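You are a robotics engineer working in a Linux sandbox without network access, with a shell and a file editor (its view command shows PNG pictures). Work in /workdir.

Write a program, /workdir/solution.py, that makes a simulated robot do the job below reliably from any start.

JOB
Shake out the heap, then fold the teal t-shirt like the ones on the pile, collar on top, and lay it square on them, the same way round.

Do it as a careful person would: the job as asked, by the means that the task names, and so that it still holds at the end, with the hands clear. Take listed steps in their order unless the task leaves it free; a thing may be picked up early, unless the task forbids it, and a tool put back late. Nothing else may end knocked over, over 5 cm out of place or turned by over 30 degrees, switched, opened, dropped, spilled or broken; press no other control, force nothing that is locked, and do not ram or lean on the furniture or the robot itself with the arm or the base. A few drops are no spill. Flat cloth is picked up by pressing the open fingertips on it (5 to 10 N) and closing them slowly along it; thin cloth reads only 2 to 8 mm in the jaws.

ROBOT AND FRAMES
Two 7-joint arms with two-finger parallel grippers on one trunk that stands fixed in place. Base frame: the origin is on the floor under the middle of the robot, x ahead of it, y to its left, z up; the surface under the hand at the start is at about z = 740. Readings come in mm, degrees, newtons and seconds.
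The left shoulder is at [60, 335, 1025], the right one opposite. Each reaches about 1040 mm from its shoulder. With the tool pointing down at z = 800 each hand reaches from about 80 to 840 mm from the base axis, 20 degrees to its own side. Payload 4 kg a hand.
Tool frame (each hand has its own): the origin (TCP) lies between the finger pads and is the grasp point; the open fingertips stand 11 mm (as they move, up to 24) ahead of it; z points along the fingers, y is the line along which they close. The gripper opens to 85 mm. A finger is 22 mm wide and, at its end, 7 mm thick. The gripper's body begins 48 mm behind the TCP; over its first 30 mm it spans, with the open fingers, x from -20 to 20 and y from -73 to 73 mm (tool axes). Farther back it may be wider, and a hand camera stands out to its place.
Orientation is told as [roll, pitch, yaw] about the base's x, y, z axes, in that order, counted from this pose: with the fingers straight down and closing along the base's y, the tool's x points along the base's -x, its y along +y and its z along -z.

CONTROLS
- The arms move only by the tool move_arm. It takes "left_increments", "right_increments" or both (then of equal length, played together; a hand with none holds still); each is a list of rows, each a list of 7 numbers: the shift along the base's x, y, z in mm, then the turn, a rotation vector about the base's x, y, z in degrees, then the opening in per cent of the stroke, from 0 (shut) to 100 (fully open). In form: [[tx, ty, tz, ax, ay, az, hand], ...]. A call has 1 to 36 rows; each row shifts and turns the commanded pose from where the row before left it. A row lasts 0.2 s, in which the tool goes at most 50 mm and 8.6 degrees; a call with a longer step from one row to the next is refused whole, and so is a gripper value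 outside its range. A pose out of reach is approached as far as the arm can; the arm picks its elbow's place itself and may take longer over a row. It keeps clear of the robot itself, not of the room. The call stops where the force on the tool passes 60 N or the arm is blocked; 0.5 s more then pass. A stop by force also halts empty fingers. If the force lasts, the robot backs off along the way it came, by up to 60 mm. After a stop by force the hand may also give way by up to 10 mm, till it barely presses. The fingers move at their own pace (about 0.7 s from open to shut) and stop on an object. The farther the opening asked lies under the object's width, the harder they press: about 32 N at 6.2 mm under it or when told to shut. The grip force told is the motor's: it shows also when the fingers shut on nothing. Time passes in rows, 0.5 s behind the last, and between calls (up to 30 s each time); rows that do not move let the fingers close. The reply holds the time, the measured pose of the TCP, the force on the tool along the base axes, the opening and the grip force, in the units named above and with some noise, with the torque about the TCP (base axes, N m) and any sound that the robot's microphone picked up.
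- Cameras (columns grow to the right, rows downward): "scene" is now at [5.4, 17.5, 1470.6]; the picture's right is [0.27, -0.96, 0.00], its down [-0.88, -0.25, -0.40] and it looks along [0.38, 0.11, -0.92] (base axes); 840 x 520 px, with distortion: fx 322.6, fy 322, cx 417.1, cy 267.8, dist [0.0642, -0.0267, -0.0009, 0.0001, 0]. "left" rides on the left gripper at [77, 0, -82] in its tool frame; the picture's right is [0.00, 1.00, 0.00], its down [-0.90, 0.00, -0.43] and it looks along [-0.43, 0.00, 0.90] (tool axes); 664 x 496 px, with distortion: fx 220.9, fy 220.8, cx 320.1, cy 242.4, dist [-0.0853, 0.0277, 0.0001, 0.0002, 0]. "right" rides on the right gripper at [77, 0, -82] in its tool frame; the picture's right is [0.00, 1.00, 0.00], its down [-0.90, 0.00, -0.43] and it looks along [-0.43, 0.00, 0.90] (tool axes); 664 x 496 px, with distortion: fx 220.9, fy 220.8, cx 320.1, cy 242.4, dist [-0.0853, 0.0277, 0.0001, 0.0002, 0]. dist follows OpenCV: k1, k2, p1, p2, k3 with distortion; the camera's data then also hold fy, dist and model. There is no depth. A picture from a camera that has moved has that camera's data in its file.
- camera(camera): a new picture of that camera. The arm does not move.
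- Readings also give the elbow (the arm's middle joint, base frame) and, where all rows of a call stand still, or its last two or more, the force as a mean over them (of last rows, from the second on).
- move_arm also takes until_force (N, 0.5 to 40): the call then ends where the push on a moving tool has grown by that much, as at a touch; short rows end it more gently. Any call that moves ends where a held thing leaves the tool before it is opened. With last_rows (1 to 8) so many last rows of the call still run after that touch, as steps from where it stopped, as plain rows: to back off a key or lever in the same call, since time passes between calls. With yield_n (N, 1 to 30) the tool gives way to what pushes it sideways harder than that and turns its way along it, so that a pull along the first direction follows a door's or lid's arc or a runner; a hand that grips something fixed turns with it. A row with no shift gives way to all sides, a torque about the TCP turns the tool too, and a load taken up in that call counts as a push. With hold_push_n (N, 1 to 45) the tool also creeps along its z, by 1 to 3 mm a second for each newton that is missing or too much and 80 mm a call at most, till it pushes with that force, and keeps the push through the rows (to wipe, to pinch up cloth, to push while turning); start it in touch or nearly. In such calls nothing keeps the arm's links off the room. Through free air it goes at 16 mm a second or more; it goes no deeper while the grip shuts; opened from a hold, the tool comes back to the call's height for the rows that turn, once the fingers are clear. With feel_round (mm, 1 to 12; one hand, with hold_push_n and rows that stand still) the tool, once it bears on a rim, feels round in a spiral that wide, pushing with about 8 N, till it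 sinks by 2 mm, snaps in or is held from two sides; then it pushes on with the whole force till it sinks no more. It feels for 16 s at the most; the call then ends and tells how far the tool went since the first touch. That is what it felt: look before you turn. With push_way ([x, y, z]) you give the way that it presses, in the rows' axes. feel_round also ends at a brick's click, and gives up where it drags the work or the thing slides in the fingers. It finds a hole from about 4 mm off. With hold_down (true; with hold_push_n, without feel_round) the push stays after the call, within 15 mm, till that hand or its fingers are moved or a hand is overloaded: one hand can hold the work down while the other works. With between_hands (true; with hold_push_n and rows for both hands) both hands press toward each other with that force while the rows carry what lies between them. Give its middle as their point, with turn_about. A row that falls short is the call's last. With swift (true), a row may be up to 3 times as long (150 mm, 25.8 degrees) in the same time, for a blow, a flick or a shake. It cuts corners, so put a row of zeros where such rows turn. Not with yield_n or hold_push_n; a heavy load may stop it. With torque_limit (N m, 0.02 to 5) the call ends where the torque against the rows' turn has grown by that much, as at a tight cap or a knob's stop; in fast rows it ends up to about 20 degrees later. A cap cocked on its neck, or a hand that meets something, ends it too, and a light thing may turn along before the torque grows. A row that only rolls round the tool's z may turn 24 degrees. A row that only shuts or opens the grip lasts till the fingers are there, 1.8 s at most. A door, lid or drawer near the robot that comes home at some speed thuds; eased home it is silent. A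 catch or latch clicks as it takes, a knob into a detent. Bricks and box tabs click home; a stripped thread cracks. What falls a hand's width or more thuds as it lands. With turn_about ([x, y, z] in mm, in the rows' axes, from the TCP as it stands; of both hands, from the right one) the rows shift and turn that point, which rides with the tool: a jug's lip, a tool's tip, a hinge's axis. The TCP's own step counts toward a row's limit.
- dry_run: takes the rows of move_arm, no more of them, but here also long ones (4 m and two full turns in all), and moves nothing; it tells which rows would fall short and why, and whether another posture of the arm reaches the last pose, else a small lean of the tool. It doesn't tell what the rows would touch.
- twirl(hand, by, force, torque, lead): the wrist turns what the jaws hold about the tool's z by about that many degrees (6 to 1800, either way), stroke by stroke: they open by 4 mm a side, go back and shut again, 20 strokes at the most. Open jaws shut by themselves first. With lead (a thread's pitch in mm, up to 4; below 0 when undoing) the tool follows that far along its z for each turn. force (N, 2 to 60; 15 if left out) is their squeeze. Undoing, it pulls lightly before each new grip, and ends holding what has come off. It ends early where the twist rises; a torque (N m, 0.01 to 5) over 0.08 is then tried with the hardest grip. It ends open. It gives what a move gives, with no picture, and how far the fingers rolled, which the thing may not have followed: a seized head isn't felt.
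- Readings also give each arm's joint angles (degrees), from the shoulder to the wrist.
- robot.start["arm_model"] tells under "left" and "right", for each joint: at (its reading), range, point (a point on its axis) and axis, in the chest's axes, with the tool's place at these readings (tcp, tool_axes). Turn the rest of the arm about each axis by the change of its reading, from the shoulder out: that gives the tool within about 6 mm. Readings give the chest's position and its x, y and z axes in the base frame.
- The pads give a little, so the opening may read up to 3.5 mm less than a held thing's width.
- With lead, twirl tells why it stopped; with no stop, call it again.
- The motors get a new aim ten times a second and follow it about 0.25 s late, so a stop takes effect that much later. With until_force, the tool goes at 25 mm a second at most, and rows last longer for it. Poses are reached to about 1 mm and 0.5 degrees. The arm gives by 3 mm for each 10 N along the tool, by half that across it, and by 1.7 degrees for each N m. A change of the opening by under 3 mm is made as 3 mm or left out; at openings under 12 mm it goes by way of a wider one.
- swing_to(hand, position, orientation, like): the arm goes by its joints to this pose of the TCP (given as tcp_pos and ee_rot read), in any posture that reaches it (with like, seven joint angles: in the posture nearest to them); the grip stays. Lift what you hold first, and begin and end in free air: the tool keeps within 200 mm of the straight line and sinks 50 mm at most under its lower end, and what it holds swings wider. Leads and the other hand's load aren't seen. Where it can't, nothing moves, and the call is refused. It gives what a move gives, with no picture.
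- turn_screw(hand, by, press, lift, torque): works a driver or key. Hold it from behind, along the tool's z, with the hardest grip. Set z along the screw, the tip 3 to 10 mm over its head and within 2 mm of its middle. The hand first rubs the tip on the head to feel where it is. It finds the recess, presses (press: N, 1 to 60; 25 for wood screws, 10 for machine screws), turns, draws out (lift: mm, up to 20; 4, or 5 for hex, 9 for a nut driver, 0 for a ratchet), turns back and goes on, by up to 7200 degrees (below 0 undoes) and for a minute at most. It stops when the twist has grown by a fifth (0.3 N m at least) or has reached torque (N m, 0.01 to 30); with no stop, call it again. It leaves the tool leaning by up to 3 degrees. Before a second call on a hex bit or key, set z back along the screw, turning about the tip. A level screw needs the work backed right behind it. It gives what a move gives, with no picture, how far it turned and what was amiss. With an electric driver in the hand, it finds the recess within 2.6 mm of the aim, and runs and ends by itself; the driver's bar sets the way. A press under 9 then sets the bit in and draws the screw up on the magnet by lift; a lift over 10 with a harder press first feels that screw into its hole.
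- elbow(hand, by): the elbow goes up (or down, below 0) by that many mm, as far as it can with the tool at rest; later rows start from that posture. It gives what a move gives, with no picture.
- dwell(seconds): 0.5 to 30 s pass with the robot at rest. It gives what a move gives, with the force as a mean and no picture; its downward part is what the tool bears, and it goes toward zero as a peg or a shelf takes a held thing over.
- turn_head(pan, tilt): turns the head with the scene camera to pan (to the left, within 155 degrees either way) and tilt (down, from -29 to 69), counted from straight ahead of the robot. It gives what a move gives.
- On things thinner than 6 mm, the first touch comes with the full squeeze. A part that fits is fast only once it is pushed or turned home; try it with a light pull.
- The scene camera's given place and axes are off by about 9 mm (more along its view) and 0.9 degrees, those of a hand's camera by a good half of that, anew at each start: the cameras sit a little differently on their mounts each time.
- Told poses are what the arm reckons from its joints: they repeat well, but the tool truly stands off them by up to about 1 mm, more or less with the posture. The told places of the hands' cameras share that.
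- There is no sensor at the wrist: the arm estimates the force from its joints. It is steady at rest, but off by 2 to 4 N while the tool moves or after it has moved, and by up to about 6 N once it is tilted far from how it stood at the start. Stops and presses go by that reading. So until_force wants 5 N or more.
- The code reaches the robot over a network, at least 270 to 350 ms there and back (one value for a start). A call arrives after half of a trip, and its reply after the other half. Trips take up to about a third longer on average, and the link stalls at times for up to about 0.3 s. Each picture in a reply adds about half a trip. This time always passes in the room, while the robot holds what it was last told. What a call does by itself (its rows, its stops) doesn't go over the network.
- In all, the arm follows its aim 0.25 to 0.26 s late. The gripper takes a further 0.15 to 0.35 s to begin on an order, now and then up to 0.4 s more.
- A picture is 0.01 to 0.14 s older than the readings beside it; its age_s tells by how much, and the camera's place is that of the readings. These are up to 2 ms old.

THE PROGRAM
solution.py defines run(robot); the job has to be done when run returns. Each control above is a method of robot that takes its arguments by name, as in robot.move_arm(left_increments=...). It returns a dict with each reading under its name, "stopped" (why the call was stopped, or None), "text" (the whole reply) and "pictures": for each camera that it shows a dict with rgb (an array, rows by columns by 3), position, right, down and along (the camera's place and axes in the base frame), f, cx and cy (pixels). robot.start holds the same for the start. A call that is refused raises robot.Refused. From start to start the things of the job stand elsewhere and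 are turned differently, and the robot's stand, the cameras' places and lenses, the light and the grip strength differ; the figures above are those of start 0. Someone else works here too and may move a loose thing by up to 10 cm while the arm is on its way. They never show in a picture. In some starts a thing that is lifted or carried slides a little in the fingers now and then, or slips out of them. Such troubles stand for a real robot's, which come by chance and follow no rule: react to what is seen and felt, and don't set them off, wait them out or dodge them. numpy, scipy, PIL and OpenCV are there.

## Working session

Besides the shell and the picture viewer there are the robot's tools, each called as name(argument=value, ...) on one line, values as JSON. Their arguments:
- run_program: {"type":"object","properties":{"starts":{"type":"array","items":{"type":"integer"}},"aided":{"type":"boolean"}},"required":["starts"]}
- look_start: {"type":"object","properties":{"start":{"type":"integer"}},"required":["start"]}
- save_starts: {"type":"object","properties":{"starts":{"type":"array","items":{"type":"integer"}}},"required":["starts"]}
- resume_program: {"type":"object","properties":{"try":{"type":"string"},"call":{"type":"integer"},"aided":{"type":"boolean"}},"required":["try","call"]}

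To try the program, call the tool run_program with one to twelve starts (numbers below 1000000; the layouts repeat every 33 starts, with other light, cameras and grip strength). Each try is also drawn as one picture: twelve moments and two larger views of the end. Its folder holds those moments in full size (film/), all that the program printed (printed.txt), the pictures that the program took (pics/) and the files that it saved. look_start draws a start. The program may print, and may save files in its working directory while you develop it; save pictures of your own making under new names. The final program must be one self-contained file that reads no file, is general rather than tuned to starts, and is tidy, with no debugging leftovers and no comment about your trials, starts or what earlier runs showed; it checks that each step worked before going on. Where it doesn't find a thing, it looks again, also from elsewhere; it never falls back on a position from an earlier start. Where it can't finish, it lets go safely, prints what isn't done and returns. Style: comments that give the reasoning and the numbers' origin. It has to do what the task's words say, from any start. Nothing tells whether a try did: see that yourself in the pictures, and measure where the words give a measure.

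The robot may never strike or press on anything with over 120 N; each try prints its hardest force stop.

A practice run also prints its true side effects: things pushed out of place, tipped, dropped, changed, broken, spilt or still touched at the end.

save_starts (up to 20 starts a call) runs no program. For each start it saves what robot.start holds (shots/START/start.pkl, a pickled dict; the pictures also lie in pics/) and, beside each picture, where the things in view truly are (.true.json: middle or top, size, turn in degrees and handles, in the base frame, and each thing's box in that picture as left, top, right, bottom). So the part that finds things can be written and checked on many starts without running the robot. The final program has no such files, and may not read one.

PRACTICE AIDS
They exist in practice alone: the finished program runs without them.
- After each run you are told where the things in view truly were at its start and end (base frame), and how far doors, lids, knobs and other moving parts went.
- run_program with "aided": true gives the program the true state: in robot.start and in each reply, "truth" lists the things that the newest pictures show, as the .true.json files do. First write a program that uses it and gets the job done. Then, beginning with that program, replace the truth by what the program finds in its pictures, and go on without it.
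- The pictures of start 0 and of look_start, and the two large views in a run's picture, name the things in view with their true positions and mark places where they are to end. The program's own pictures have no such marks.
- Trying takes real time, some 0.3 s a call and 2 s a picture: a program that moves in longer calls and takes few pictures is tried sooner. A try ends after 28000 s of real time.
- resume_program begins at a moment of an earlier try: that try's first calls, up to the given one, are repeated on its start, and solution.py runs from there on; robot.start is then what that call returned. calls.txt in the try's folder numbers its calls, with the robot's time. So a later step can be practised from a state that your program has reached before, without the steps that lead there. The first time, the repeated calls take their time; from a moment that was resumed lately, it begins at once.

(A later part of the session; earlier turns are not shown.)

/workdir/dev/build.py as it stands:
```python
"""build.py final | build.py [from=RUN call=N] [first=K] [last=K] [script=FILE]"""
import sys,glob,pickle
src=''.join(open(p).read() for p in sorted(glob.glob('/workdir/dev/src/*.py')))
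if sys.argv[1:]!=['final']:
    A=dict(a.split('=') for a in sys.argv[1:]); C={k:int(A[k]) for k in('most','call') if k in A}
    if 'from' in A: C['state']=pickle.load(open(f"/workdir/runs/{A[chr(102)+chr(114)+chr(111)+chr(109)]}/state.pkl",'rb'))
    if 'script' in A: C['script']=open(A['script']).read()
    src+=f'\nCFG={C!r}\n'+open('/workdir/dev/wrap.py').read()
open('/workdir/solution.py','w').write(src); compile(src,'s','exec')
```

run_program(starts=[120,128,129,130])

```text
start 120: the program ran to its end; ended at 1423 s after 751 calls; force stops 0; side effects: none; picture: runs/064_start120/film.png
truly, at the start (base frame, mm): teal t-shirt middle [447.0, 44.0, 742.0], its own corners (two of the hem, then the upper outer ends) [[211.0, 204.0, 742.0], [220.0, -129.0, 742.0], [569.0, -205.0, 743.0], [555.0, 299.0, 743.0]], the middle of its top edge [650.0, 50.0, 742.0], 100% lying open; folded pink t-shirt middle [507.0, -414.0, 771.0], turned -96.0 degrees; folded yellow t-shirt middle [505.0, -428.0, 750.0], turned -98.0 degrees
truly, at the end (base frame, mm): teal t-shirt middle [555.0, 108.0, 749.0], its own corners (two of the hem, then the upper outer ends) [[405.0, -89.0, 750.0], [534.0, 104.0, 767.0], [732.0, 229.0, 741.0], [662.0, 100.0, 746.0]], the middle of its top edge [586.0, 282.0, 750.0], 41% lying open; folded pink t-shirt middle [507.0, -414.0, 771.0], turned -96.0 degrees; folded yellow t-shirt middle [505.0, -428.0, 750.0], turned -98.0 degrees
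case heap
The shirt was moved or the fingers missed it; looking again.
The shirt was moved or the fingers missed it; looking again.
The shirt was moved or the fingers missed it; looking again.
The shirt was moved or the fingers missed it; looking again.
The shirt was moved or the fingers missed it; looking again.
The shirt was moved or the fingers missed it; looking again.
The shirt was moved or the fingers missed it; looking again.
The shirt was moved or the fingers missed it; looking again.
The shirt was moved or the fingers missed it; looking again.
The shirt was moved or the fingers missed it; looking again.
The shirt was moved or the fingers missed it; looking again.
The shirt was moved or the fingers missed it; looking again.
The shirt was moved or the fingers missed it; looking again.
The shirt was moved or the fingers missed it; looking again.
The shirt was moved or the fingers missed it; looking again.
The shirt was moved or the fingers missed it; looking again.
The shirt was moved or the fingers missed it; looking again.
The shirt was moved or the fingers missed it; looking again.
As the heap does not come open, going on with shaking out.
The shirt was moved or the fingers missed it; looking again.
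The shirt was moved or the fingers missed it; looking again.
The shirt was moved or the fingers missed it; looking again.
Not done: Enough()

start 128: the program ran to its end; ended at 1516 s after 751 calls; force stops 0; side effects: kid tee is still touched; picture: runs/064_start128/film.png
truly, at the start (base frame, mm): teal t-shirt middle [497.0, 72.0, 742.0], its own corners (two of the hem, then the upper outer ends) [[304.0, 282.0, 742.0], [237.0, -44.0, 742.0], [559.0, -197.0, 743.0], [657.0, 297.0, 741.0]], the middle of its top edge [696.0, 32.0, 742.0], 100% lying open; folded pink t-shirt middle [515.0, -367.0, 771.0], turned -82.0 degrees; folded yellow t-shirt middle [517.0, -371.0, 750.0], turned -84.0 degrees
truly, at the end (base frame, mm): teal t-shirt middle [506.0, 94.0, 753.0], its own corners (two of the hem, then the upper outer ends) [[610.0, 94.0, 742.0], [521.0, 294.0, 742.0], [640.0, 227.0, 751.0], [408.0, -100.0, 759.0]], the middle of its top edge [548.0, 68.0, 743.0], 41% lying open; folded pink t-shirt middle [515.0, -367.0, 771.0], turned -82.0 degrees; folded yellow t-shirt middle [517.0, -371.0, 750.0], turned -84.0 degrees
case heap
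The shirt was moved or the fingers missed it; looking again.
As the heap does not come open, going on with shaking out.
The shirt was moved or the fingers missed it; looking again.
Not done: Enough()

start 129: the program ran to its end; ended at 1102 s after 634 calls; force stops 0; side effects: none; picture: runs/064_start129/film.png
truly, at the start (base frame, mm): teal t-shirt middle [491.0, 48.0, 742.0], its own corners (two of the hem, then the upper outer ends) [[281.0, 241.0, 742.0], [242.0, -90.0, 742.0], [575.0, -216.0, 743.0], [634.0, 285.0, 743.0]], the middle of its top edge [693.0, 24.0, 742.0], 100% lying open; folded pink t-shirt middle [377.0, -336.0, 771.0], turned -93.0 degrees; folded yellow t-shirt middle [375.0, -348.0, 750.0], turned -96.0 degrees
truly, at the end (base frame, mm): teal t-shirt middle [368.0, -337.0, 795.0], its own corners (two of the hem, then the upper outer ends) [[454.0, -306.0, 789.0], [455.0, -367.0, 789.0], [415.0, -305.0, 790.0], [407.0, -388.0, 800.0]], the middle of its top edge [476.0, -355.0, 783.0], 26% lying open; folded pink t-shirt middle [377.0, -336.0, 771.0], turned -93.0 degrees; folded yellow t-shirt middle [375.0, -348.0, 750.0], turned -96.0 degrees
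case heap
The shirt was moved or the fingers missed it; looking again.
The shirt was moved or the fingers missed it; looking again.
The shirt was moved or the fingers missed it; looking again.
The shirt was moved or the fingers missed it; looking again.
The shirt was moved or the fingers missed it; looking again.
The shirt was moved or the fingers missed it; looking again.
As the shirt strays 36 mm from the outline of a shirt that lies flat, going on with shaking out.
The shirt was moved or the fingers missed it; looking again.
The shirt lies folded on the pile, within 9 mm of edges and size.

start 130: the program ran to its end; ended at 1431 s after 751 calls; force stops 0; side effects: none; picture: runs/064_start130/film.png
truly, at the start (base frame, mm): teal t-shirt middle [462.0, -52.0, 742.0], its own corners (two of the hem, then the upper outer ends) [[228.0, 111.0, 742.0], [233.0, -222.0, 742.0], [580.0, -303.0, 743.0], [573.0, 202.0, 743.0]], the middle of its top edge [665.0, -49.0, 742.0], 100% lying open; folded pink t-shirt middle [445.0, -491.0, 771.0], turned -89.0 degrees; folded yellow t-shirt middle [444.0, -499.0, 750.0], turned -92.0 degrees
truly, at the end (base frame, mm): teal t-shirt middle [513.0, 43.0, 755.0], its own corners (two of the hem, then the upper outer ends) [[374.0, 40.0, 743.0], [448.0, -102.0, 760.0], [625.0, 140.0, 775.0], [559.0, 192.0, 741.0]], the middle of its top edge [651.0, 103.0, 749.0], 38% lying open; folded pink t-shirt middle [445.0, -491.0, 771.0], turned -89.0 degrees; folded yellow t-shirt middle [444.0, -499.0, 750.0], turned -92.0 degrees
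case heap
The shirt was moved or the fingers missed it; looking again.
The shirt was moved or the fingers missed it; looking again.
The shirt was moved or the fingers missed it; looking again.
The shirt was moved or the fingers missed it; looking again.
The shirt was moved or the fingers missed it; looking again.
The shirt was moved or the fingers missed it; looking again.
The shirt was moved or the fingers missed it; looking again.
The shirt was moved or the fingers missed it; looking again.
The shirt was moved or the fingers missed it; looking again.
The shirt was moved or the fingers missed it; looking again.
The shirt was moved or the fingers missed it; looking again.
The shirt was moved or the fingers missed it; looking again.
As the heap does not come open, going on with shaking out.
The shirt was moved or the fingers missed it; looking again.
The shirt was moved or the fingers missed it; looking again.
The shirt was moved or the fingers missed it; looking again.
The shirt was moved or the fingers missed it; looking again.
The shirt was moved or the fingers missed it; looking again.
Not done: Enough()
```

```bash
cd /workdir/dev && python3 build.py final && cmp ../solution.py old/v063/solution.final && echo restored; for s in 120 128 129 130; do echo "=== $s"; grep -E "^==|shirt \[|^!!|calib|^pile" ../runs/064_start$s/log.txt | cut -c1-130 | head -90; done
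```

```text
restored
=== 120
   calib True {'left': [-0.5, -1.4, 4.1, -0.6, 0.3, -0.8], 'right': [-0.3, -3.8, -7.3, -0.4, -0.0, -0.2], 'scene': [-1.5, 11.4, -4
pile [509, -415] a-4.8 top777 w179 table [201, 826, 457, -587] 
!! case heap
   shirt [214, 37] 1.9 misfit 3 area 157753 up True
== heap at call 52
pile [509, -414] a-4.5 top788 w171 table [220, 818, 454, -527] 
   shirt [692, -284] 150.6 misfit 371 area 26611 up False
   shirt [687, -287] 149.1 misfit 371 area 26624 up False
== draw_out done at call 105, 186s, 388r
   shirt [258, 276] -71.2 misfit 337 area 41622 up False
   shirt [256, 275] -70.8 misfit 337 area 41652 up False
== draw_out done at call 126, 232s, 596r
   shirt [371, 301] -103.2 misfit 371 area 24938 up False
   shirt [114, -179] 48.9 misfit 360 area 24941 up False
== draw_out done at call 147, 278s, 812r
   shirt [207, 163] -15.9 misfit 343 area 30627 up False
   shirt [209, 166] -16.5 misfit 343 area 30621 up False
== draw_out done at call 169, 326s, 978r
   shirt [751, -210] 118.1 misfit 332 area 49771 up False
   shirt [751, -210] 118.0 misfit 332 area 49812 up False
!! The shirt was moved or the fingers missed it; looking again.
   shirt [254, 341] -66.7 misfit 353 area 49536 up False
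!! The shirt was moved or the fingers missed it; looking again.
   shirt [267, 353] -67.9 misfit 350 area 49426 up False
== draw_out done at call 215, 410s, 1219r
   shirt [202, 259] -20.0 misfit 344 area 53534 up False
   shirt [769, -192] 123.4 misfit 343 area 53550 up False
!! The shirt was moved or the fingers missed it; looking again.
   shirt [204, 262] -20.7 misfit 344 area 53528 up False
!! The shirt was moved or the fingers missed it; looking again.
   shirt [260, 316] -47.5 misfit 295 area 53325 up False
== draw_out done at call 261, 498s, 1417r
   shirt [878, -61] 160.6 misfit 361 area 48737 up False
== hang by end_grips
   shirt [878, -61] 160.4 misfit 360 area 48786 up False
!! The shirt was moved or the fingers missed it; looking again.
   shirt [270, 316] -34.3 misfit 289 area 49017 up False
!! The shirt was moved or the fingers missed it; looking again.
   shirt [207, 285] -15.5 misfit 360 area 48078 up False
   shirt [691, 134] -147.9 misfit 159 area 74538 up False
   shirt [693, 135] -148.0 misfit 161 area 74563 up False
!! The shirt was moved or the fingers missed it; looking again.
   shirt [692, 134] -147.7 misfit 160 area 74055 up False
== draw_out done at call 346, 659s, 1878r
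   shirt [685, 261] -161.8 misfit 281 area 66178 up False
== hang by end_grips
   shirt [685, 263] -161.4 misfit 281 area 66157 up False
!! The shirt was moved or the fingers missed it; looking again.
   shirt [823, -91] 144.9 misfit 263 area 68776 up True
!! The shirt was moved or the fingers missed it; looking again.
   shirt [687, 273] -161.3 misfit 283 area 64539 up False
   shirt [125, 84] -14.7 misfit 246 area 64041 up True
   shirt [126, 88] -15.6 misfit 247 area 64056 up True
!! The shirt was moved or the fingers missed it; looking again.
   shirt [128, 93] -16.4 misfit 248 area 64248 up True
== draw_out done at call 431, 819s, 2428r
   shirt [221, 264] -24.4 misfit 278 area 59234 up False
== hang by end_grips
   shirt [221, 264] -24.4 misfit 278 area 59230 up False
!! The shirt was moved or the fingers missed it; looking again.
   shirt [226, 283] -26.7 misfit 283 area 58719 up False
!! The shirt was moved or the fingers missed it; looking again.
   shirt [226, 279] -25.5 misfit 276 area 58605 up False
   shirt [497, -211] 76.4 misfit 215 area 81209 up False
   shirt [497, -210] 76.3 misfit 215 area 81197 up False
== draw_out done at call 504, 962s, 2918r
   shirt [657, 305] -152.7 misfit 339 area 60562 up False
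== hang by end_grips
   shirt [656, 306] -152.5 misfit 339 area 60534 up False
!! The shirt was moved or the fingers missed it; looking again.
   shirt [275, 315] -34.1 misfit 282 area 59713 up False
!! The shirt was moved or the fingers missed it; looking again.
   shirt [655, 311] -151.2 misfit 337 area 58645 up False
!! The shirt was moved or the fingers missed it; looking again.
   shirt [652, 311] -150.3 misfit 334 area 58350 up False
   shirt [799, 8] -164.7 misfit 320 area 55198 up True
   shirt [363, 10] -12.9 misfit 271 area 55180 up True
!! The shirt was moved or the fingers missed it; looking again.
   shirt [362, 10] -13.0 misfit 271 area 55105 up True
== draw_out done at call 604, 1144s, 3525r
   shirt [275, 348] -56.8 misfit 335 area 55330 up True
== hang by end_grips
   shirt [274, 348] -56.7 misfit 335 area 55316 up True
!! The shirt was moved or the fingers missed it; looking again.
   shirt [815, -118] 142.6 misfit 277 area 54612 up True
!! The shirt was moved or the fingers missed it; looking again.
   shirt [783, -183] 121.0 misfit 338 area 54521 up True
   shirt [129, -81] 10.9 misfit 263 area 62371 up False
   shirt [127, -77] 10.0 misfit 262 area 62356 up False
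== draw_out done at call 677, 1288s, 3997r
=== 128
   calib True {'left': [0.1, 2.2, -4.1, 0.1, 0.6, 0.1], 'right': [2.2, 2.9, 6.1, -0.4, 0.9, -0.7], 'scene': [2.3, 8.7, -9.6, 0.6, 
pile [518, -366] a9.4 top779 w177 table [202, 824, 505, -534] 
!! case heap
   shirt [268, 118] -11.1 misfit 3 area 156993 up True
== heap at call 52
pile [523, -361] a8.6 top768 w185 table [207, 784, 475, -483] 
   shirt [888, -79] -160.2 misfit 359 area 24914 up False
   shirt [865, 38] -138.1 misfit 352 area 24925 up False
== draw_out done at call 104, 193s, 415r
   shirt [79, -140] 44.9 misfit 363 area 27611 up False
   shirt [315, -414] 43.1 misfit 358 area 27619 up False
== draw_out done at call 125, 238s, 587r
   shirt [713, -361] 151.8 misfit 358 area 36885 up False
   shirt [714, -360] 152.0 misfit 359 area 36890 up False
== draw_out done at call 147, 290s, 761r
   shirt [798, -55] 168.9 misfit 337 area 50260 up True
   shirt [798, -54] 169.1 misfit 337 area 50263 up True
== draw_out done at call 169, 336s, 889r
   shirt [399, 119] -19.5 misfit 272 area 62332 up False
   shirt [399, 119] -19.4 misfit 272 area 62344 up False
!! The shirt was moved or the fingers missed it; looking again.
   shirt [399, 118] -20.4 misfit 271 area 61657 up False
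== draw_out done at call 203, 401s, 1076r
   shirt [289, 374] -73.4 misfit 329 area 51758 up False
   shirt [287, 373] -73.1 misfit 329 area 51751 up False
== draw_out done at call 225, 444s, 1213r
   shirt [674, 255] -117.6 misfit 241 area 68810 up False
== hang by end_grips
   shirt [479, 316] -69.4 misfit 195 area 68821 up False
   shirt [475, 232] -104.4 misfit 180 area 90264 up False
== hang by shoulder_grips
   shirt [475, 232] -104.5 misfit 180 area 90256 up False
   shirt [670, 35] 179.3 misfit 20 area 143380 up True
   shirt [670, 35] 179.3 misfit 20 area 143392 up True
== draw_out done at call 293, 580s, 1591r
   shirt [567, -184] 85.7 misfit 258 area 68844 up False
== hang by end_grips
   shirt [569, -185] 86.3 misfit 258 area 68842 up False
   shirt [559, 241] -131.9 misfit 174 area 66920 up False
   shirt [559, 241] -131.9 misfit 174 area 66930 up False
== draw_out done at call 338, 673s, 1867r
   shirt [541, 253] -74.5 misfit 250 area 64616 up False
== hang by end_grips
   shirt [536, 253] -73.4 misfit 249 area 64616 up False
   shirt [479, 246] -89.7 misfit 93 area 109312 up False
== hang by hem_grips
   shirt [479, 246] -89.8 misfit 93 area 109312 up False
   shirt [223, 28] -0.7 misfit 98 area 127103 up False
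   shirt [223, 28] -0.6 misfit 98 area 127075 up False
== draw_out done at call 406, 814s, 2381r
   shirt [855, -33] 166.9 misfit 329 area 58705 up False
== hang by end_grips
   shirt [213, 272] -27.1 misfit 290 area 58721 up False
   shirt [359, 255] -66.7 misfit 142 area 81271 up False
   shirt [368, 256] -69.3 misfit 141 area 81267 up False
== draw_out done at call 451, 908s, 2713r
== let_go done at call 457, 916s, 2721r
!! As the heap does not come open, going on with shaking out.
   shirt [207, 290] -28.6 misfit 291 area 63713 up False
   shirt [207, 290] -28.6 misfit 291 area 63709 up False
== draw_out done at call 479, 962s, 2882r
   shirt [195, 299] -26.6 misfit 294 area 53605 up False
== hang by end_grips
   shirt [204, 335] -42.7 misfit 335 area 53593 up False
   shirt [473, -160] 98.8 misfit 135 area 88683 up True
   shirt [473, -160] 98.6 misfit 135 area 88678 up True
== draw_out done at call 524, 1055s, 3205r
   shirt [219, 303] -38.6 misfit 303 area 53258 up False
== hang by end_grips
   shirt [219, 303] -38.6 misfit 302 area 53266 up False
!! The shirt was moved or the fingers missed it; looking again.
   shirt [218, 304] -39.2 misfit 304 area 52768 up False
   shirt [490, 231] -100.9 misfit 128 area 85202 up False
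   shirt [489, 232] -100.5 misfit 127 area 85174 up False
== draw_out done at call 583, 1176s, 3585r
   shirt [560, 290] -147.0 misfit 335 area 55918 up False
== hang by end_grips
   shirt [550, 49] 136.8 misfit 293 area 55919 up False
   shirt [477, -165] 99.5 misfit 138 area 94749 up False
   shirt [477, -165] 99.5 misfit 138 area 94752 up False
== draw_out done at call 628, 1270s, 3911r
   shirt [789, 60] 164.5 misfit 206 area 60745 up False
== hang by end_grips
   shirt [789, 59] 164.3 misfit 206 area 60747 up False
   shirt [500, -147] 105.3 misfit 154 area 108027 up False
== hang by shoulder_grips
   shirt [500, -147] 105.2 misfit 153 area 108041 up False
   shirt [681, 46] -177.3 misfit 21 area 143668 up True
   shirt [681, 46] -177.4 misfit 21 area 143670 up True
== draw_out done at call 696, 1408s, 4354r
=== 129
   calib True {'left': [3.7, 2.4, -0.6, -0.1, -0.4, -0.5], 'right': [-0.0, -5.4, -1.3, -0.1, 0.2, 0.5], 'scene': [3.3, 12.8, -8.9,
pile [378, -339] a-2.1 top775 w180 table [201, 827, 457, -591] 
!! case heap
   shirt [260, 75] -6.6 misfit 2 area 159394 up True
== heap at call 52
pile [376, -336] a-1.5 top786 w175 table [215, 805, 439, -536] 
   shirt [895, 44] 149.6 misfit 364 area 26097 up False
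   shirt [894, 42] 149.4 misfit 363 area 26088 up False
== draw_out done at call 105, 183s, 391r
   shirt [585, -367] 89.7 misfit 363 area 41186 up False
   shirt [587, -366] 90.0 misfit 362 area 41193 up False
== draw_out done at call 127, 229s, 531r
   shirt [762, -182] 126.9 misfit 325 area 51502 up False
   shirt [762, -182] 126.9 misfit 325 area 51524 up False
!! The shirt was moved or the fingers missed it; looking again.
   shirt [761, -182] 127.0 misfit 324 area 50524 up False
== draw_out done at call 161, 295s, 723r
   shirt [800, -115] 138.7 misfit 286 area 55043 up False
== hang by end_grips
   shirt [843, -87] 155.4 misfit 331 area 55035 up False
!! The shirt was moved or the fingers missed it; looking again.
   shirt [802, -114] 138.2 misfit 285 area 54749 up False
   shirt [730, 50] -172.2 misfit 113 area 112295 up False
== hang by hem_grips
   shirt [729, 49] -172.4 misfit 113 area 112287 up False
!! The shirt was moved or the fingers missed it; looking again.
   shirt [730, 48] -173.3 misfit 108 area 113185 up False
   shirt [226, 56] -6.5 misfit 65 area 133128 up True
== hang by shoulder_grips
   shirt [226, 57] -6.5 misfit 65 area 133126 up True
!! The shirt was moved or the fingers missed it; looking again.
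   shirt [224, 58] -6.2 misfit 60 area 132216 up True
   shirt [721, 70] -178.2 misfit 64 area 138347 up False
== hang by hem_grips
   shirt [721, 70] -178.2 misfit 64 area 138354 up False
!! The shirt was moved or the fingers missed it; looking again.
   shirt [722, 70] -178.2 misfit 65 area 138244 up False
   shirt [219, 47] -0.5 misfit 56 area 133460 up True
== hang by shoulder_grips
   shirt [218, 45] 0.3 misfit 54 area 133469 up True
!! The shirt was moved or the fingers missed it; looking again.
   shirt [217, 46] -0.1 misfit 55 area 133032 up True
   shirt [709, 59] -179.2 misfit 34 area 142575 up False
   calib True {'left': [5.7, 1.4, 4.5, -0.0, -0.7, -0.5], 'right': [-0.7, -7.5, 1.5, -0.2, 0.2, 0.3], 'scene': [-0.1, 12.2, -6.8, 
pile [379, -338] a-1.7 top773 w181 table [200, 822, 454, -590] 
   shirt [694, 47] -178.2 misfit 38 area 141053 up False
   shirt [679, 40] -178.8 misfit 44 area 141176 up False
   shirt [669, 37] -179.5 misfit 42 area 141332 up False
   shirt [658, 36] -179.8 misfit 41 area 141534 up False
== smooth done at call 450, 789s, 1988r
   shirt [646, 36] 179.9 misfit 36 area 143704 up False
== let_go done at call 462, 808s, 2008r
   shirt [646, 36] 179.9 misfit 36 area 143782 up False
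   shirt [653, 58] 170.0 misfit 66 area 143755 up False
!! As the shirt strays 36 mm from the outline of a shirt that lies flat, going on with shaking out.
   shirt [646, 37] -179.9 misfit 36 area 143770 up False
== hang by shoulder_grips
   shirt [646, 36] -180.0 misfit 37 area 143752 up False
!! The shirt was moved or the fingers missed it; looking again.
   shirt [646, 40] -179.7 misfit 34 area 143149 up False
   shirt [718, 39] 178.3 misfit 25 area 146335 up False
   shirt [718, 40] 178.4 misfit 25 area 146349 up False
   shirt [711, 38] 177.6 misfit 24 area 146605 up False
== smooth done at call 542, 936s, 2373r
   shirt [685, 41] 178.4 misfit 22 area 148393 up False
== fold_side done at call 564, 976s, 2484r
   shirt [689, 43] 176.8 misfit 16 area 109907 up False
== fold_side done at call 586, 1016s, 2596r
   shirt [689, 38] 176.1 misfit 11 area 70437 up False
== fold_hem done at call 606, 1051s, 2718r
   shirt [685, 54] 178.9 misfit 9 area 36908 up False
== lay_on_pile done at call 628, 1092s, 2971r
!! The shirt lies folded on the pile, within 9 mm of edges and size.
=== 130
   calib True {'left': [2.6, -4.5, 7.2, 0.1, -0.4, -0.0], 'right': [3.2, 0.5, -4.8, -0.5, 0.1, 0.4], 'scene': [9.8, 20.3, 8.1, 0.0
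pile [444, -492] a1.7 top776 w180 table [202, 825, 405, -635] 
!! case heap
   shirt [229, -53] 0.5 misfit 2 area 158482 up True
== heap at call 52
pile [453, -484] a1.4 top800 w165 table [219, 820, 384, -615] 
   shirt [196, -218] 8.4 misfit 364 area 30416 up False
   shirt [165, -169] -2.3 misfit 377 area 30424 up False
== draw_out done at call 105, 192s, 395r
   shirt [442, 65] -41.7 misfit 276 area 52819 up True
   shirt [442, 64] -41.5 misfit 275 area 52801 up True
!! The shirt was moved or the fingers missed it; looking again.
   shirt [440, 63] -41.1 misfit 275 area 52412 up True
== draw_out done at call 140, 260s, 590r
   shirt [722, 231] -103.8 misfit 310 area 64772 up False
== hang by end_grips
   shirt [699, 93] 167.3 misfit 249 area 64776 up False
!! The shirt was moved or the fingers missed it; looking again.
   shirt [822, -117] 138.0 misfit 246 area 64162 up False
!! The shirt was moved or the fingers missed it; looking again.
   shirt [309, 314] -37.6 misfit 270 area 63877 up False
   shirt [759, -36] 178.1 misfit 112 area 104806 up False
== hang by hem_grips
   shirt [759, -35] 178.3 misfit 112 area 104800 up False
!! The shirt was moved or the fingers missed it; looking again.
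   shirt [758, -33] 178.7 misfit 110 area 104494 up False
   shirt [268, 7] 2.0 misfit 39 area 145674 up False
   shirt [268, 8] 2.0 misfit 40 area 145653 up False
== draw_out done at call 254, 477s, 1252r
   shirt [424, -100] 19.5 misfit 301 area 72584 up False
== hang by end_grips
   shirt [425, -101] 19.6 misfit 301 area 72580 up False
!! The shirt was moved or the fingers missed it; looking again.
   shirt [577, 202] -74.9 misfit 254 area 71587 up False
!! The shirt was moved or the fingers missed it; looking again.
   shirt [787, 145] -145.2 misfit 242 area 70799 up False
   shirt [97, 147] -35.6 misfit 345 area 53647 up False
   shirt [507, -8] 172.8 misfit 296 area 53641 up False
!! The shirt was moved or the fingers missed it; looking again.
   shirt [506, -9] 172.7 misfit 296 area 53502 up False
== draw_out done at call 340, 642s, 1722r
   shirt [490, -157] 44.4 misfit 253 area 66892 up False
== hang by end_grips
   shirt [451, -121] 25.4 misfit 308 area 66932 up False
!! The shirt was moved or the fingers missed it; looking again.
   shirt [794, -185] 127.3 misfit 263 area 66407 up False
!! The shirt was moved or the fingers missed it; looking again.
   shirt [794, -187] 125.6 misfit 260 area 65725 up False
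   shirt [497, -200] 81.9 misfit 218 area 69308 up False
   shirt [497, -200] 81.9 misfit 217 area 69306 up False
== draw_out done at call 413, 782s, 2204r
   shirt [783, 77] 164.4 misfit 204 area 73255 up False
== hang by end_grips
   shirt [784, 77] 164.4 misfit 204 area 73262 up False
!! The shirt was moved or the fingers missed it; looking again.
   shirt [753, 52] 156.1 misfit 207 area 72563 up False
   shirt [522, 73] -161.5 misfit 269 area 58061 up False
   shirt [522, 73] -161.4 misfit 269 area 58058 up False
== draw_out done at call 473, 896s, 2600r
   shirt [811, 92] -164.5 misfit 182 area 74014 up False
== hang by end_grips
   shirt [510, -175] 49.6 misfit 246 area 74009 up False
   shirt [512, 194] -95.7 misfit 125 area 98242 up False
   shirt [512, 194] -95.4 misfit 126 area 98233 up False
== draw_out done at call 519, 990s, 2909r
   shirt [516, 330] -82.1 misfit 168 area 70705 up False
== hang by end_grips
   shirt [515, 330] -81.7 misfit 169 area 70708 up False
!! The shirt was moved or the fingers missed it; looking again.
   shirt [544, 345] -91.2 misfit 158 area 70683 up False
   shirt [512, 186] -93.0 misfit 168 area 77246 up False
   shirt [491, -236] 97.7 misfit 160 area 77242 up False
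== draw_out done at call 578, 1104s, 3294r
   shirt [497, -164] 52.9 misfit 202 area 73554 up False
== hang by end_grips
   shirt [497, -164] 52.6 misfit 202 area 73563 up False
!! The shirt was moved or the fingers missed it; looking again.
   shirt [640, 266] -118.2 misfit 179 area 72759 up False
== let_go done at call 621, 1186s, 3526r
!! As the heap does not come open, going on with shaking out.
   shirt [154, 42] -14.6 misfit 225 area 60089 up False
   shirt [154, 45] -15.1 misfit 225 area 60084 up False
!! The shirt was moved or the fingers missed it; looking again.
   shirt [154, 44] -15.0 misfit 225 area 60271 up False
== draw_out done at call 655, 1252s, 3729r
   shirt [546, 180] -79.6 misfit 258 area 63658 up False
   shirt [506, -253] 61.5 misfit 301 area 63654 up False
!! The shirt was moved or the fingers missed it; looking again.
   shirt [672, -238] 120.3 misfit 249 area 63425 up False
!! The shirt was moved or the fingers missed it; looking again.
```

View /workdir/runs/064_start129/film.png

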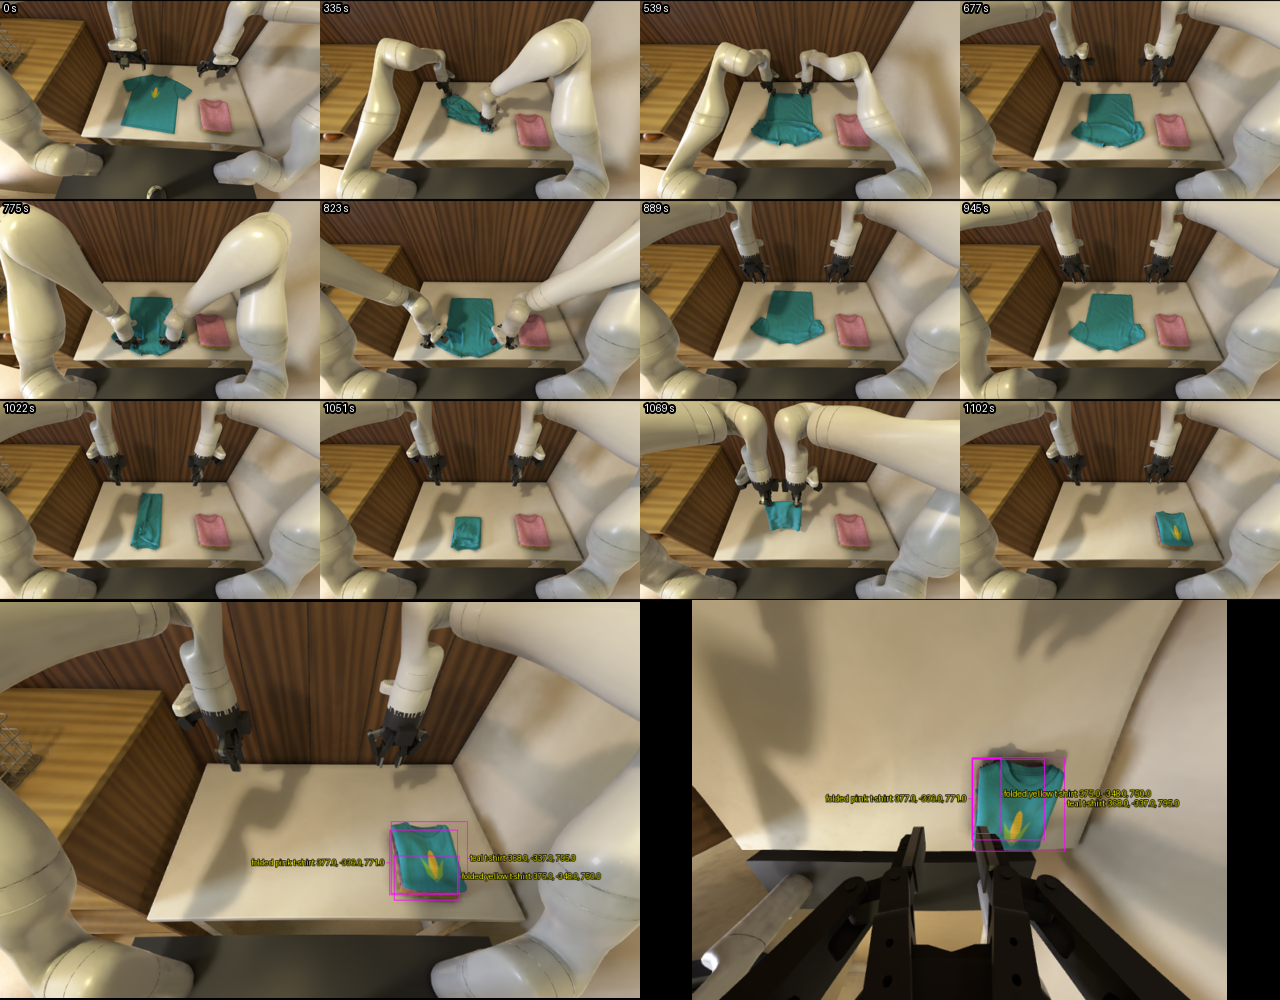

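run_program(starts=[2060,2061,2062,2063,2064,2065,2066,2067,2068,2069,2070,2071])

```text
start 2060: the program ran to its end; ended at 307 s after 171 calls; force stops 0; side effects: none; picture: runs/065_start2060/film.png
truly, at the start (base frame, mm): teal t-shirt middle [466.0, 17.0, 742.0], its own corners (two of the hem, then the upper outer ends) [[228.0, 174.0, 742.0], [241.0, -158.0, 742.0], [591.0, -230.0, 743.0], [571.0, 274.0, 743.0]], the middle of its top edge [669.0, 25.0, 742.0], 100% lying open; folded pink t-shirt middle [497.0, -425.0, 771.0], turned -96.0 degrees; folded yellow t-shirt middle [494.0, -438.0, 750.0], turned -99.0 degrees
truly, at the end (base frame, mm): teal t-shirt middle [489.0, -429.0, 795.0], its own corners (two of the hem, then the upper outer ends) [[568.0, -424.0, 788.0], [563.0, -483.0, 785.0], [558.0, -392.0, 795.0], [525.0, -468.0, 800.0]], the middle of its top edge [606.0, -445.0, 783.0], 28% lying open; folded pink t-shirt middle [497.0, -425.0, 771.0], turned -96.0 degrees; folded yellow t-shirt middle [494.0, -438.0, 750.0], turned -99.0 degrees
The shirt lies folded on the pile, within 15 mm of edges and size.

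start 2061: the program ran to its end; ended at 319 s after 172 calls; force stops 0; side effects: none; picture: runs/065_start2061/film.png
truly, at the start (base frame, mm): teal t-shirt middle [475.0, 13.0, 742.0], its own corners (two of the hem, then the upper outer ends) [[257.0, 197.0, 742.0], [231.0, -135.0, 742.0], [570.0, -247.0, 743.0], [609.0, 256.0, 743.0]], the middle of its top edge [677.0, -2.0, 742.0], 100% lying open; folded pink t-shirt middle [378.0, -373.0, 771.0], turned -97.0 degrees; folded yellow t-shirt middle [376.0, -387.0, 750.0], turned -100.0 degrees
truly, at the end (base frame, mm): teal t-shirt middle [366.0, -372.0, 794.0], its own corners (two of the hem, then the upper outer ends) [[442.0, -358.0, 792.0], [444.0, -409.0, 787.0], [415.0, -314.0, 797.0], [410.0, -427.0, 800.0]], the middle of its top edge [486.0, -387.0, 783.0], 28% lying open; folded pink t-shirt middle [378.0, -373.0, 771.0], turned -97.0 degrees; folded yellow t-shirt middle [376.0, -387.0, 750.0], turned -100.0 degrees
The shirt lies folded on the pile, within 16 mm of edges and size.

start 2062: the program ran to its end; ended at 316 s after 172 calls; force stops 0; side effects: none; picture: runs/065_start2062/film.png
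truly, at the start (base frame, mm): teal t-shirt middle [493.0, 55.0, 742.0], its own corners (two of the hem, then the upper outer ends) [[293.0, 258.0, 742.0], [237.0, -71.0, 742.0], [564.0, -213.0, 743.0], [648.0, 285.0, 742.0]], the middle of its top edge [693.0, 21.0, 742.0], 100% lying open; folded pink t-shirt middle [470.0, -341.0, 771.0], turned -99.0 degrees; folded yellow t-shirt middle [467.0, -355.0, 750.0], turned -102.0 degrees
truly, at the end (base frame, mm): teal t-shirt middle [463.0, -340.0, 795.0], its own corners (two of the hem, then the upper outer ends) [[547.0, -331.0, 798.0], [535.0, -374.0, 797.0], [522.0, -289.0, 795.0], [498.0, -399.0, 804.0]], the middle of its top edge [574.0, -355.0, 783.0], 27% lying open; folded pink t-shirt middle [470.0, -341.0, 771.0], turned -99.0 degrees; folded yellow t-shirt middle [467.0, -355.0, 750.0], turned -102.0 degrees
The shirt lies folded on the pile, within 12 mm of edges and size.

start 2063: the program ran to its end; ended at 322 s after 172 calls; force stops 0; side effects: none; picture: runs/065_start2063/film.png
truly, at the start (base frame, mm): teal t-shirt middle [505.0, 1.0, 742.0], its own corners (two of the hem, then the upper outer ends) [[288.0, 186.0, 742.0], [261.0, -146.0, 742.0], [599.0, -259.0, 743.0], [640.0, 244.0, 743.0]], the middle of its top edge [707.0, -15.0, 742.0], 100% lying open; folded pink t-shirt middle [515.0, -390.0, 771.0], turned -79.0 degrees; folded yellow t-shirt middle [517.0, -392.0, 750.0], turned -82.0 degrees
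truly, at the end (base frame, mm): teal t-shirt middle [504.0, -393.0, 794.0], its own corners (two of the hem, then the upper outer ends) [[582.0, -343.0, 788.0], [587.0, -405.0, 795.0], [543.0, -317.0, 792.0], [557.0, -443.0, 802.0]], the middle of its top edge [619.0, -375.0, 783.0], 27% lying open; folded pink t-shirt middle [515.0, -390.0, 771.0], turned -79.0 degrees; folded yellow t-shirt middle [517.0, -392.0, 750.0], turned -82.0 degrees
The shirt lies folded on the pile, within 13 mm of edges and size.

start 2064: the program ran to its end; ended at 331 s after 187 calls; force stops 0; side effects: none; picture: runs/065_start2064/film.png
truly, at the start (base frame, mm): teal t-shirt middle [491.0, -68.0, 742.0], its own corners (two of the hem, then the upper outer ends) [[248.0, 82.0, 742.0], [272.0, -250.0, 742.0], [624.0, -311.0, 743.0], [588.0, 192.0, 743.0]], the middle of its top edge [693.0, -53.0, 742.0], 100% lying open; folded pink t-shirt middle [362.0, -480.0, 771.0], turned -88.0 degrees; folded yellow t-shirt middle [361.0, -488.0, 750.0], turned -91.0 degrees
truly, at the end (base frame, mm): teal t-shirt middle [354.0, -479.0, 795.0], its own corners (two of the hem, then the upper outer ends) [[436.0, -450.0, 786.0], [423.0, -503.0, 793.0], [402.0, -417.0, 796.0], [407.0, -524.0, 803.0]], the middle of its top edge [474.0, -476.0, 782.0], 27% lying open; folded pink t-shirt middle [361.0, -480.0, 771.0], turned -88.0 degrees; potato middle [400.0, 620.0, 1076.0], turned 8.0 degrees
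The shirt lies folded on the pile, within 13 mm of edges and size.

start 2065: the program ran to its end; ended at 347 s after 187 calls; force stops 0; side effects: none; picture: runs/065_start2065/film.png
truly, at the start (base frame, mm): teal t-shirt middle [485.0, 48.0, 742.0], its own corners (two of the hem, then the upper outer ends) [[280.0, 247.0, 742.0], [232.0, -83.0, 742.0], [562.0, -218.0, 743.0], [635.0, 281.0, 743.0]], the middle of its top edge [686.0, 18.0, 742.0], 100% lying open; folded pink t-shirt middle [400.0, -415.0, 771.0], turned -94.0 degrees; folded yellow t-shirt middle [398.0, -427.0, 750.0], turned -96.0 degrees
truly, at the end (base frame, mm): teal t-shirt middle [388.0, -417.0, 795.0], its own corners (two of the hem, then the upper outer ends) [[473.0, -399.0, 792.0], [476.0, -453.0, 793.0], [433.0, -362.0, 801.0], [431.0, -468.0, 807.0]], the middle of its top edge [498.0, -430.0, 783.0], 27% lying open; folded pink t-shirt middle [400.0, -415.0, 771.0], turned -94.0 degrees; folded yellow t-shirt middle [398.0, -427.0, 750.0], turned -96.0 degrees
The shirt lies folded on the pile, within 11 mm of edges and size.

start 2066: the program ran to its end; ended at 320 s after 186 calls; force stops 0; side effects: none; picture: runs/065_start2066/film.png
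truly, at the start (base frame, mm): teal t-shirt middle [487.0, 12.0, 742.0], its own corners (two of the hem, then the upper outer ends) [[256.0, 179.0, 742.0], [255.0, -154.0, 742.0], [601.0, -241.0, 743.0], [602.0, 264.0, 743.0]], the middle of its top edge [690.0, 11.0, 742.0], 100% lying open; folded pink t-shirt middle [457.0, -395.0, 771.0], turned -109.0 degrees; folded yellow t-shirt middle [452.0, -400.0, 750.0], turned -112.0 degrees
truly, at the end (base frame, mm): teal t-shirt middle [452.0, -398.0, 794.0], its own corners (two of the hem, then the upper outer ends) [[529.0, -392.0, 796.0], [508.0, -449.0, 794.0], [520.0, -363.0, 796.0], [474.0, -462.0, 805.0]], the middle of its top edge [557.0, -439.0, 783.0], 27% lying open; folded pink t-shirt middle [457.0, -395.0, 771.0], turned -109.0 degrees; folded yellow t-shirt middle [452.0, -400.0, 750.0], turned -112.0 degrees
The shirt lies folded on the pile, within 8 mm of edges and size.

start 2067: the program ran to its end; ended at 322 s after 186 calls; force stops 0; side effects: none; picture: runs/065_start2067/film.png
truly, at the start (base frame, mm): teal t-shirt middle [447.0, 44.0, 742.0], its own corners (two of the hem, then the upper outer ends) [[211.0, 204.0, 742.0], [220.0, -129.0, 742.0], [569.0, -205.0, 743.0], [555.0, 300.0, 743.0]], the middle of its top edge [650.0, 50.0, 742.0], 100% lying open; folded pink t-shirt middle [507.0, -414.0, 771.0], turned -96.0 degrees; folded yellow t-shirt middle [505.0, -428.0, 750.0], turned -98.0 degrees
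truly, at the end (base frame, mm): teal t-shirt middle [498.0, -413.0, 795.0], its own corners (two of the hem, then the upper outer ends) [[571.0, -401.0, 785.0], [574.0, -469.0, 789.0], [558.0, -360.0, 798.0], [551.0, -457.0, 804.0]], the middle of its top edge [614.0, -419.0, 783.0], 28% lying open; folded pink t-shirt middle [507.0, -414.0, 771.0], turned -96.0 degrees; folded yellow t-shirt middle [505.0, -428.0, 750.0], turned -98.0 degrees
The shirt lies folded on the pile, within 13 mm of edges and size.

start 2068: the program ran to its end; ended at 306 s after 174 calls; force stops 0; side effects: none; picture: runs/065_start2068/film.png
truly, at the start (base frame, mm): teal t-shirt middle [500.0, 3.0, 742.0], its own corners (two of the hem, then the upper outer ends) [[291.0, 197.0, 742.0], [250.0, -133.0, 742.0], [583.0, -261.0, 743.0], [645.0, 239.0, 743.0]], the middle of its top edge [701.0, -22.0, 742.0], 100% lying open; folded pink t-shirt middle [423.0, -429.0, 771.0], turned -85.0 degrees; folded yellow t-shirt middle [425.0, -435.0, 750.0], turned -88.0 degrees
truly, at the end (base frame, mm): teal t-shirt middle [413.0, -432.0, 794.0], its own corners (two of the hem, then the upper outer ends) [[493.0, -391.0, 788.0], [497.0, -462.0, 792.0], [467.0, -369.0, 797.0], [460.0, -474.0, 802.0]], the middle of its top edge [531.0, -420.0, 783.0], 27% lying open; folded pink t-shirt middle [423.0, -429.0, 771.0], turned -85.0 degrees; folded yellow t-shirt middle [425.0, -435.0, 750.0], turned -88.0 degrees
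The shirt lies folded on the pile, within 16 mm of edges and size.

start 2069: the program ran to its end; ended at 337 s after 188 calls; force stops 0; side effects: none; picture: runs/065_start2069/film.png
truly, at the start (base frame, mm): teal t-shirt middle [503.0, 7.0, 742.0], its own corners (two of the hem, then the upper outer ends) [[259.0, 155.0, 742.0], [286.0, -177.0, 742.0], [638.0, -235.0, 743.0], [597.0, 268.0, 743.0]], the middle of its top edge [705.0, 24.0, 742.0], 100% lying open; folded pink t-shirt middle [377.0, -377.0, 771.0], turned -76.0 degrees; folded yellow t-shirt middle [379.0, -379.0, 750.0], turned -79.0 degrees
truly, at the end (base frame, mm): teal t-shirt middle [366.0, -378.0, 794.0], its own corners (two of the hem, then the upper outer ends) [[440.0, -333.0, 789.0], [467.0, -387.0, 786.0], [394.0, -303.0, 797.0], [425.0, -417.0, 801.0]], the middle of its top edge [477.0, -342.0, 783.0], 27% lying open; folded pink t-shirt middle [377.0, -377.0, 771.0], turned -76.0 degrees; folded yellow t-shirt middle [379.0, -379.0, 750.0], turned -79.0 degrees
The shirt lies folded on the pile, within 15 mm of edges and size.

start 2070: the program ran to its end; ended at 312 s after 171 calls; force stops 0; side effects: none; picture: runs/065_start2070/film.png
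truly, at the start (base frame, mm): teal t-shirt middle [488.0, 9.0, 742.0], its own corners (two of the hem, then the upper outer ends) [[286.0, 210.0, 742.0], [233.0, -118.0, 742.0], [561.0, -258.0, 743.0], [642.0, 240.0, 743.0]], the middle of its top edge [688.0, -24.0, 742.0], 100% lying open; folded pink t-shirt middle [497.0, -398.0, 771.0], turned -99.0 degrees; folded yellow t-shirt middle [494.0, -412.0, 750.0], turned -101.0 degrees
truly, at the end (base frame, mm): teal t-shirt middle [485.0, -399.0, 795.0], its own corners (two of the hem, then the upper outer ends) [[560.0, -385.0, 795.0], [571.0, -427.0, 788.0], [532.0, -343.0, 806.0], [527.0, -455.0, 802.0]], the middle of its top edge [593.0, -422.0, 783.0], 27% lying open; folded pink t-shirt middle [496.0, -398.0, 771.0], turned -99.0 degrees; folded yellow t-shirt middle [494.0, -412.0, 750.0], turned -101.0 degrees
The shirt lies folded on the pile, within 8 mm of edges and size.

start 2071: the program ran to its end; ended at 324 s after 170 calls; force stops 0; side effects: none; picture: runs/065_start2071/film.png
truly, at the start (base frame, mm): teal t-shirt middle [527.0, -58.0, 742.0], its own corners (two of the hem, then the upper outer ends) [[360.0, 173.0, 742.0], [255.0, -143.0, 742.0], [555.0, -333.0, 742.0], [715.0, 145.0, 743.0]], the middle of its top edge [719.0, -122.0, 742.0], 100% lying open; folded pink t-shirt middle [504.0, -513.0, 771.0], turned -80.0 degrees; folded yellow t-shirt middle [507.0, -515.0, 750.0], turned -82.0 degrees
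truly, at the end (base frame, mm): teal t-shirt middle [501.0, -519.0, 794.0], its own corners (two of the hem, then the upper outer ends) [[556.0, -464.0, 783.0], [600.0, -576.0, 786.0], [567.0, -468.0, 782.0], [557.0, -564.0, 802.0]], the middle of its top edge [615.0, -499.0, 783.0], 28% lying open; folded pink t-shirt middle [504.0, -513.0, 771.0], turned -80.0 degrees; potato middle [400.0, 620.0, 1076.0], turned 8.0 degrees
The shirt lies folded on the pile, within 20 mm of edges and size.
```

```bash
cd /workdir/dev && python3 fb.py 065; cmp ../solution.py old/v063/solution.final && echo same
```

```text
065_start2060    u -117..121 v -105..90 rect 237x195 turn -2.8 fill 0.89
065_start2061    u -119..113 v -88..91 rect 232x179 turn -0.0 fill 0.91
065_start2062    u -114..110 v -86..91 rect 223x177 turn 1.8 fill 0.90
065_start2063    u -116..109 v -89..85 rect 224x174 turn -0.8 fill 0.88
065_start2064    u -109..118 v -86..91 rect 228x176 turn 0.2 fill 0.91
065_start2065    u -117..108 v -95..87 rect 225x183 turn -0.8 fill 0.91
065_start2066    u -109..110 v -96..85 rect 218x181 turn -1.2 fill 0.93
065_start2067    u -119..115 v -94..101 rect 233x193 turn 2.3 fill 0.88
065_start2068    u -118..117 v -94..93 rect 232x186 turn 2.3 fill 0.90
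065_start2069    u -117..115 v -85..97 rect 227x181 turn 4.1 fill 0.89
065_start2070    u -117..106 v -93..86 rect 223x180 turn 1.7 fill 0.90
065_start2071    u -114..112 v -105..90 rect 225x195 turn 0.5 fill 0.85
same
```

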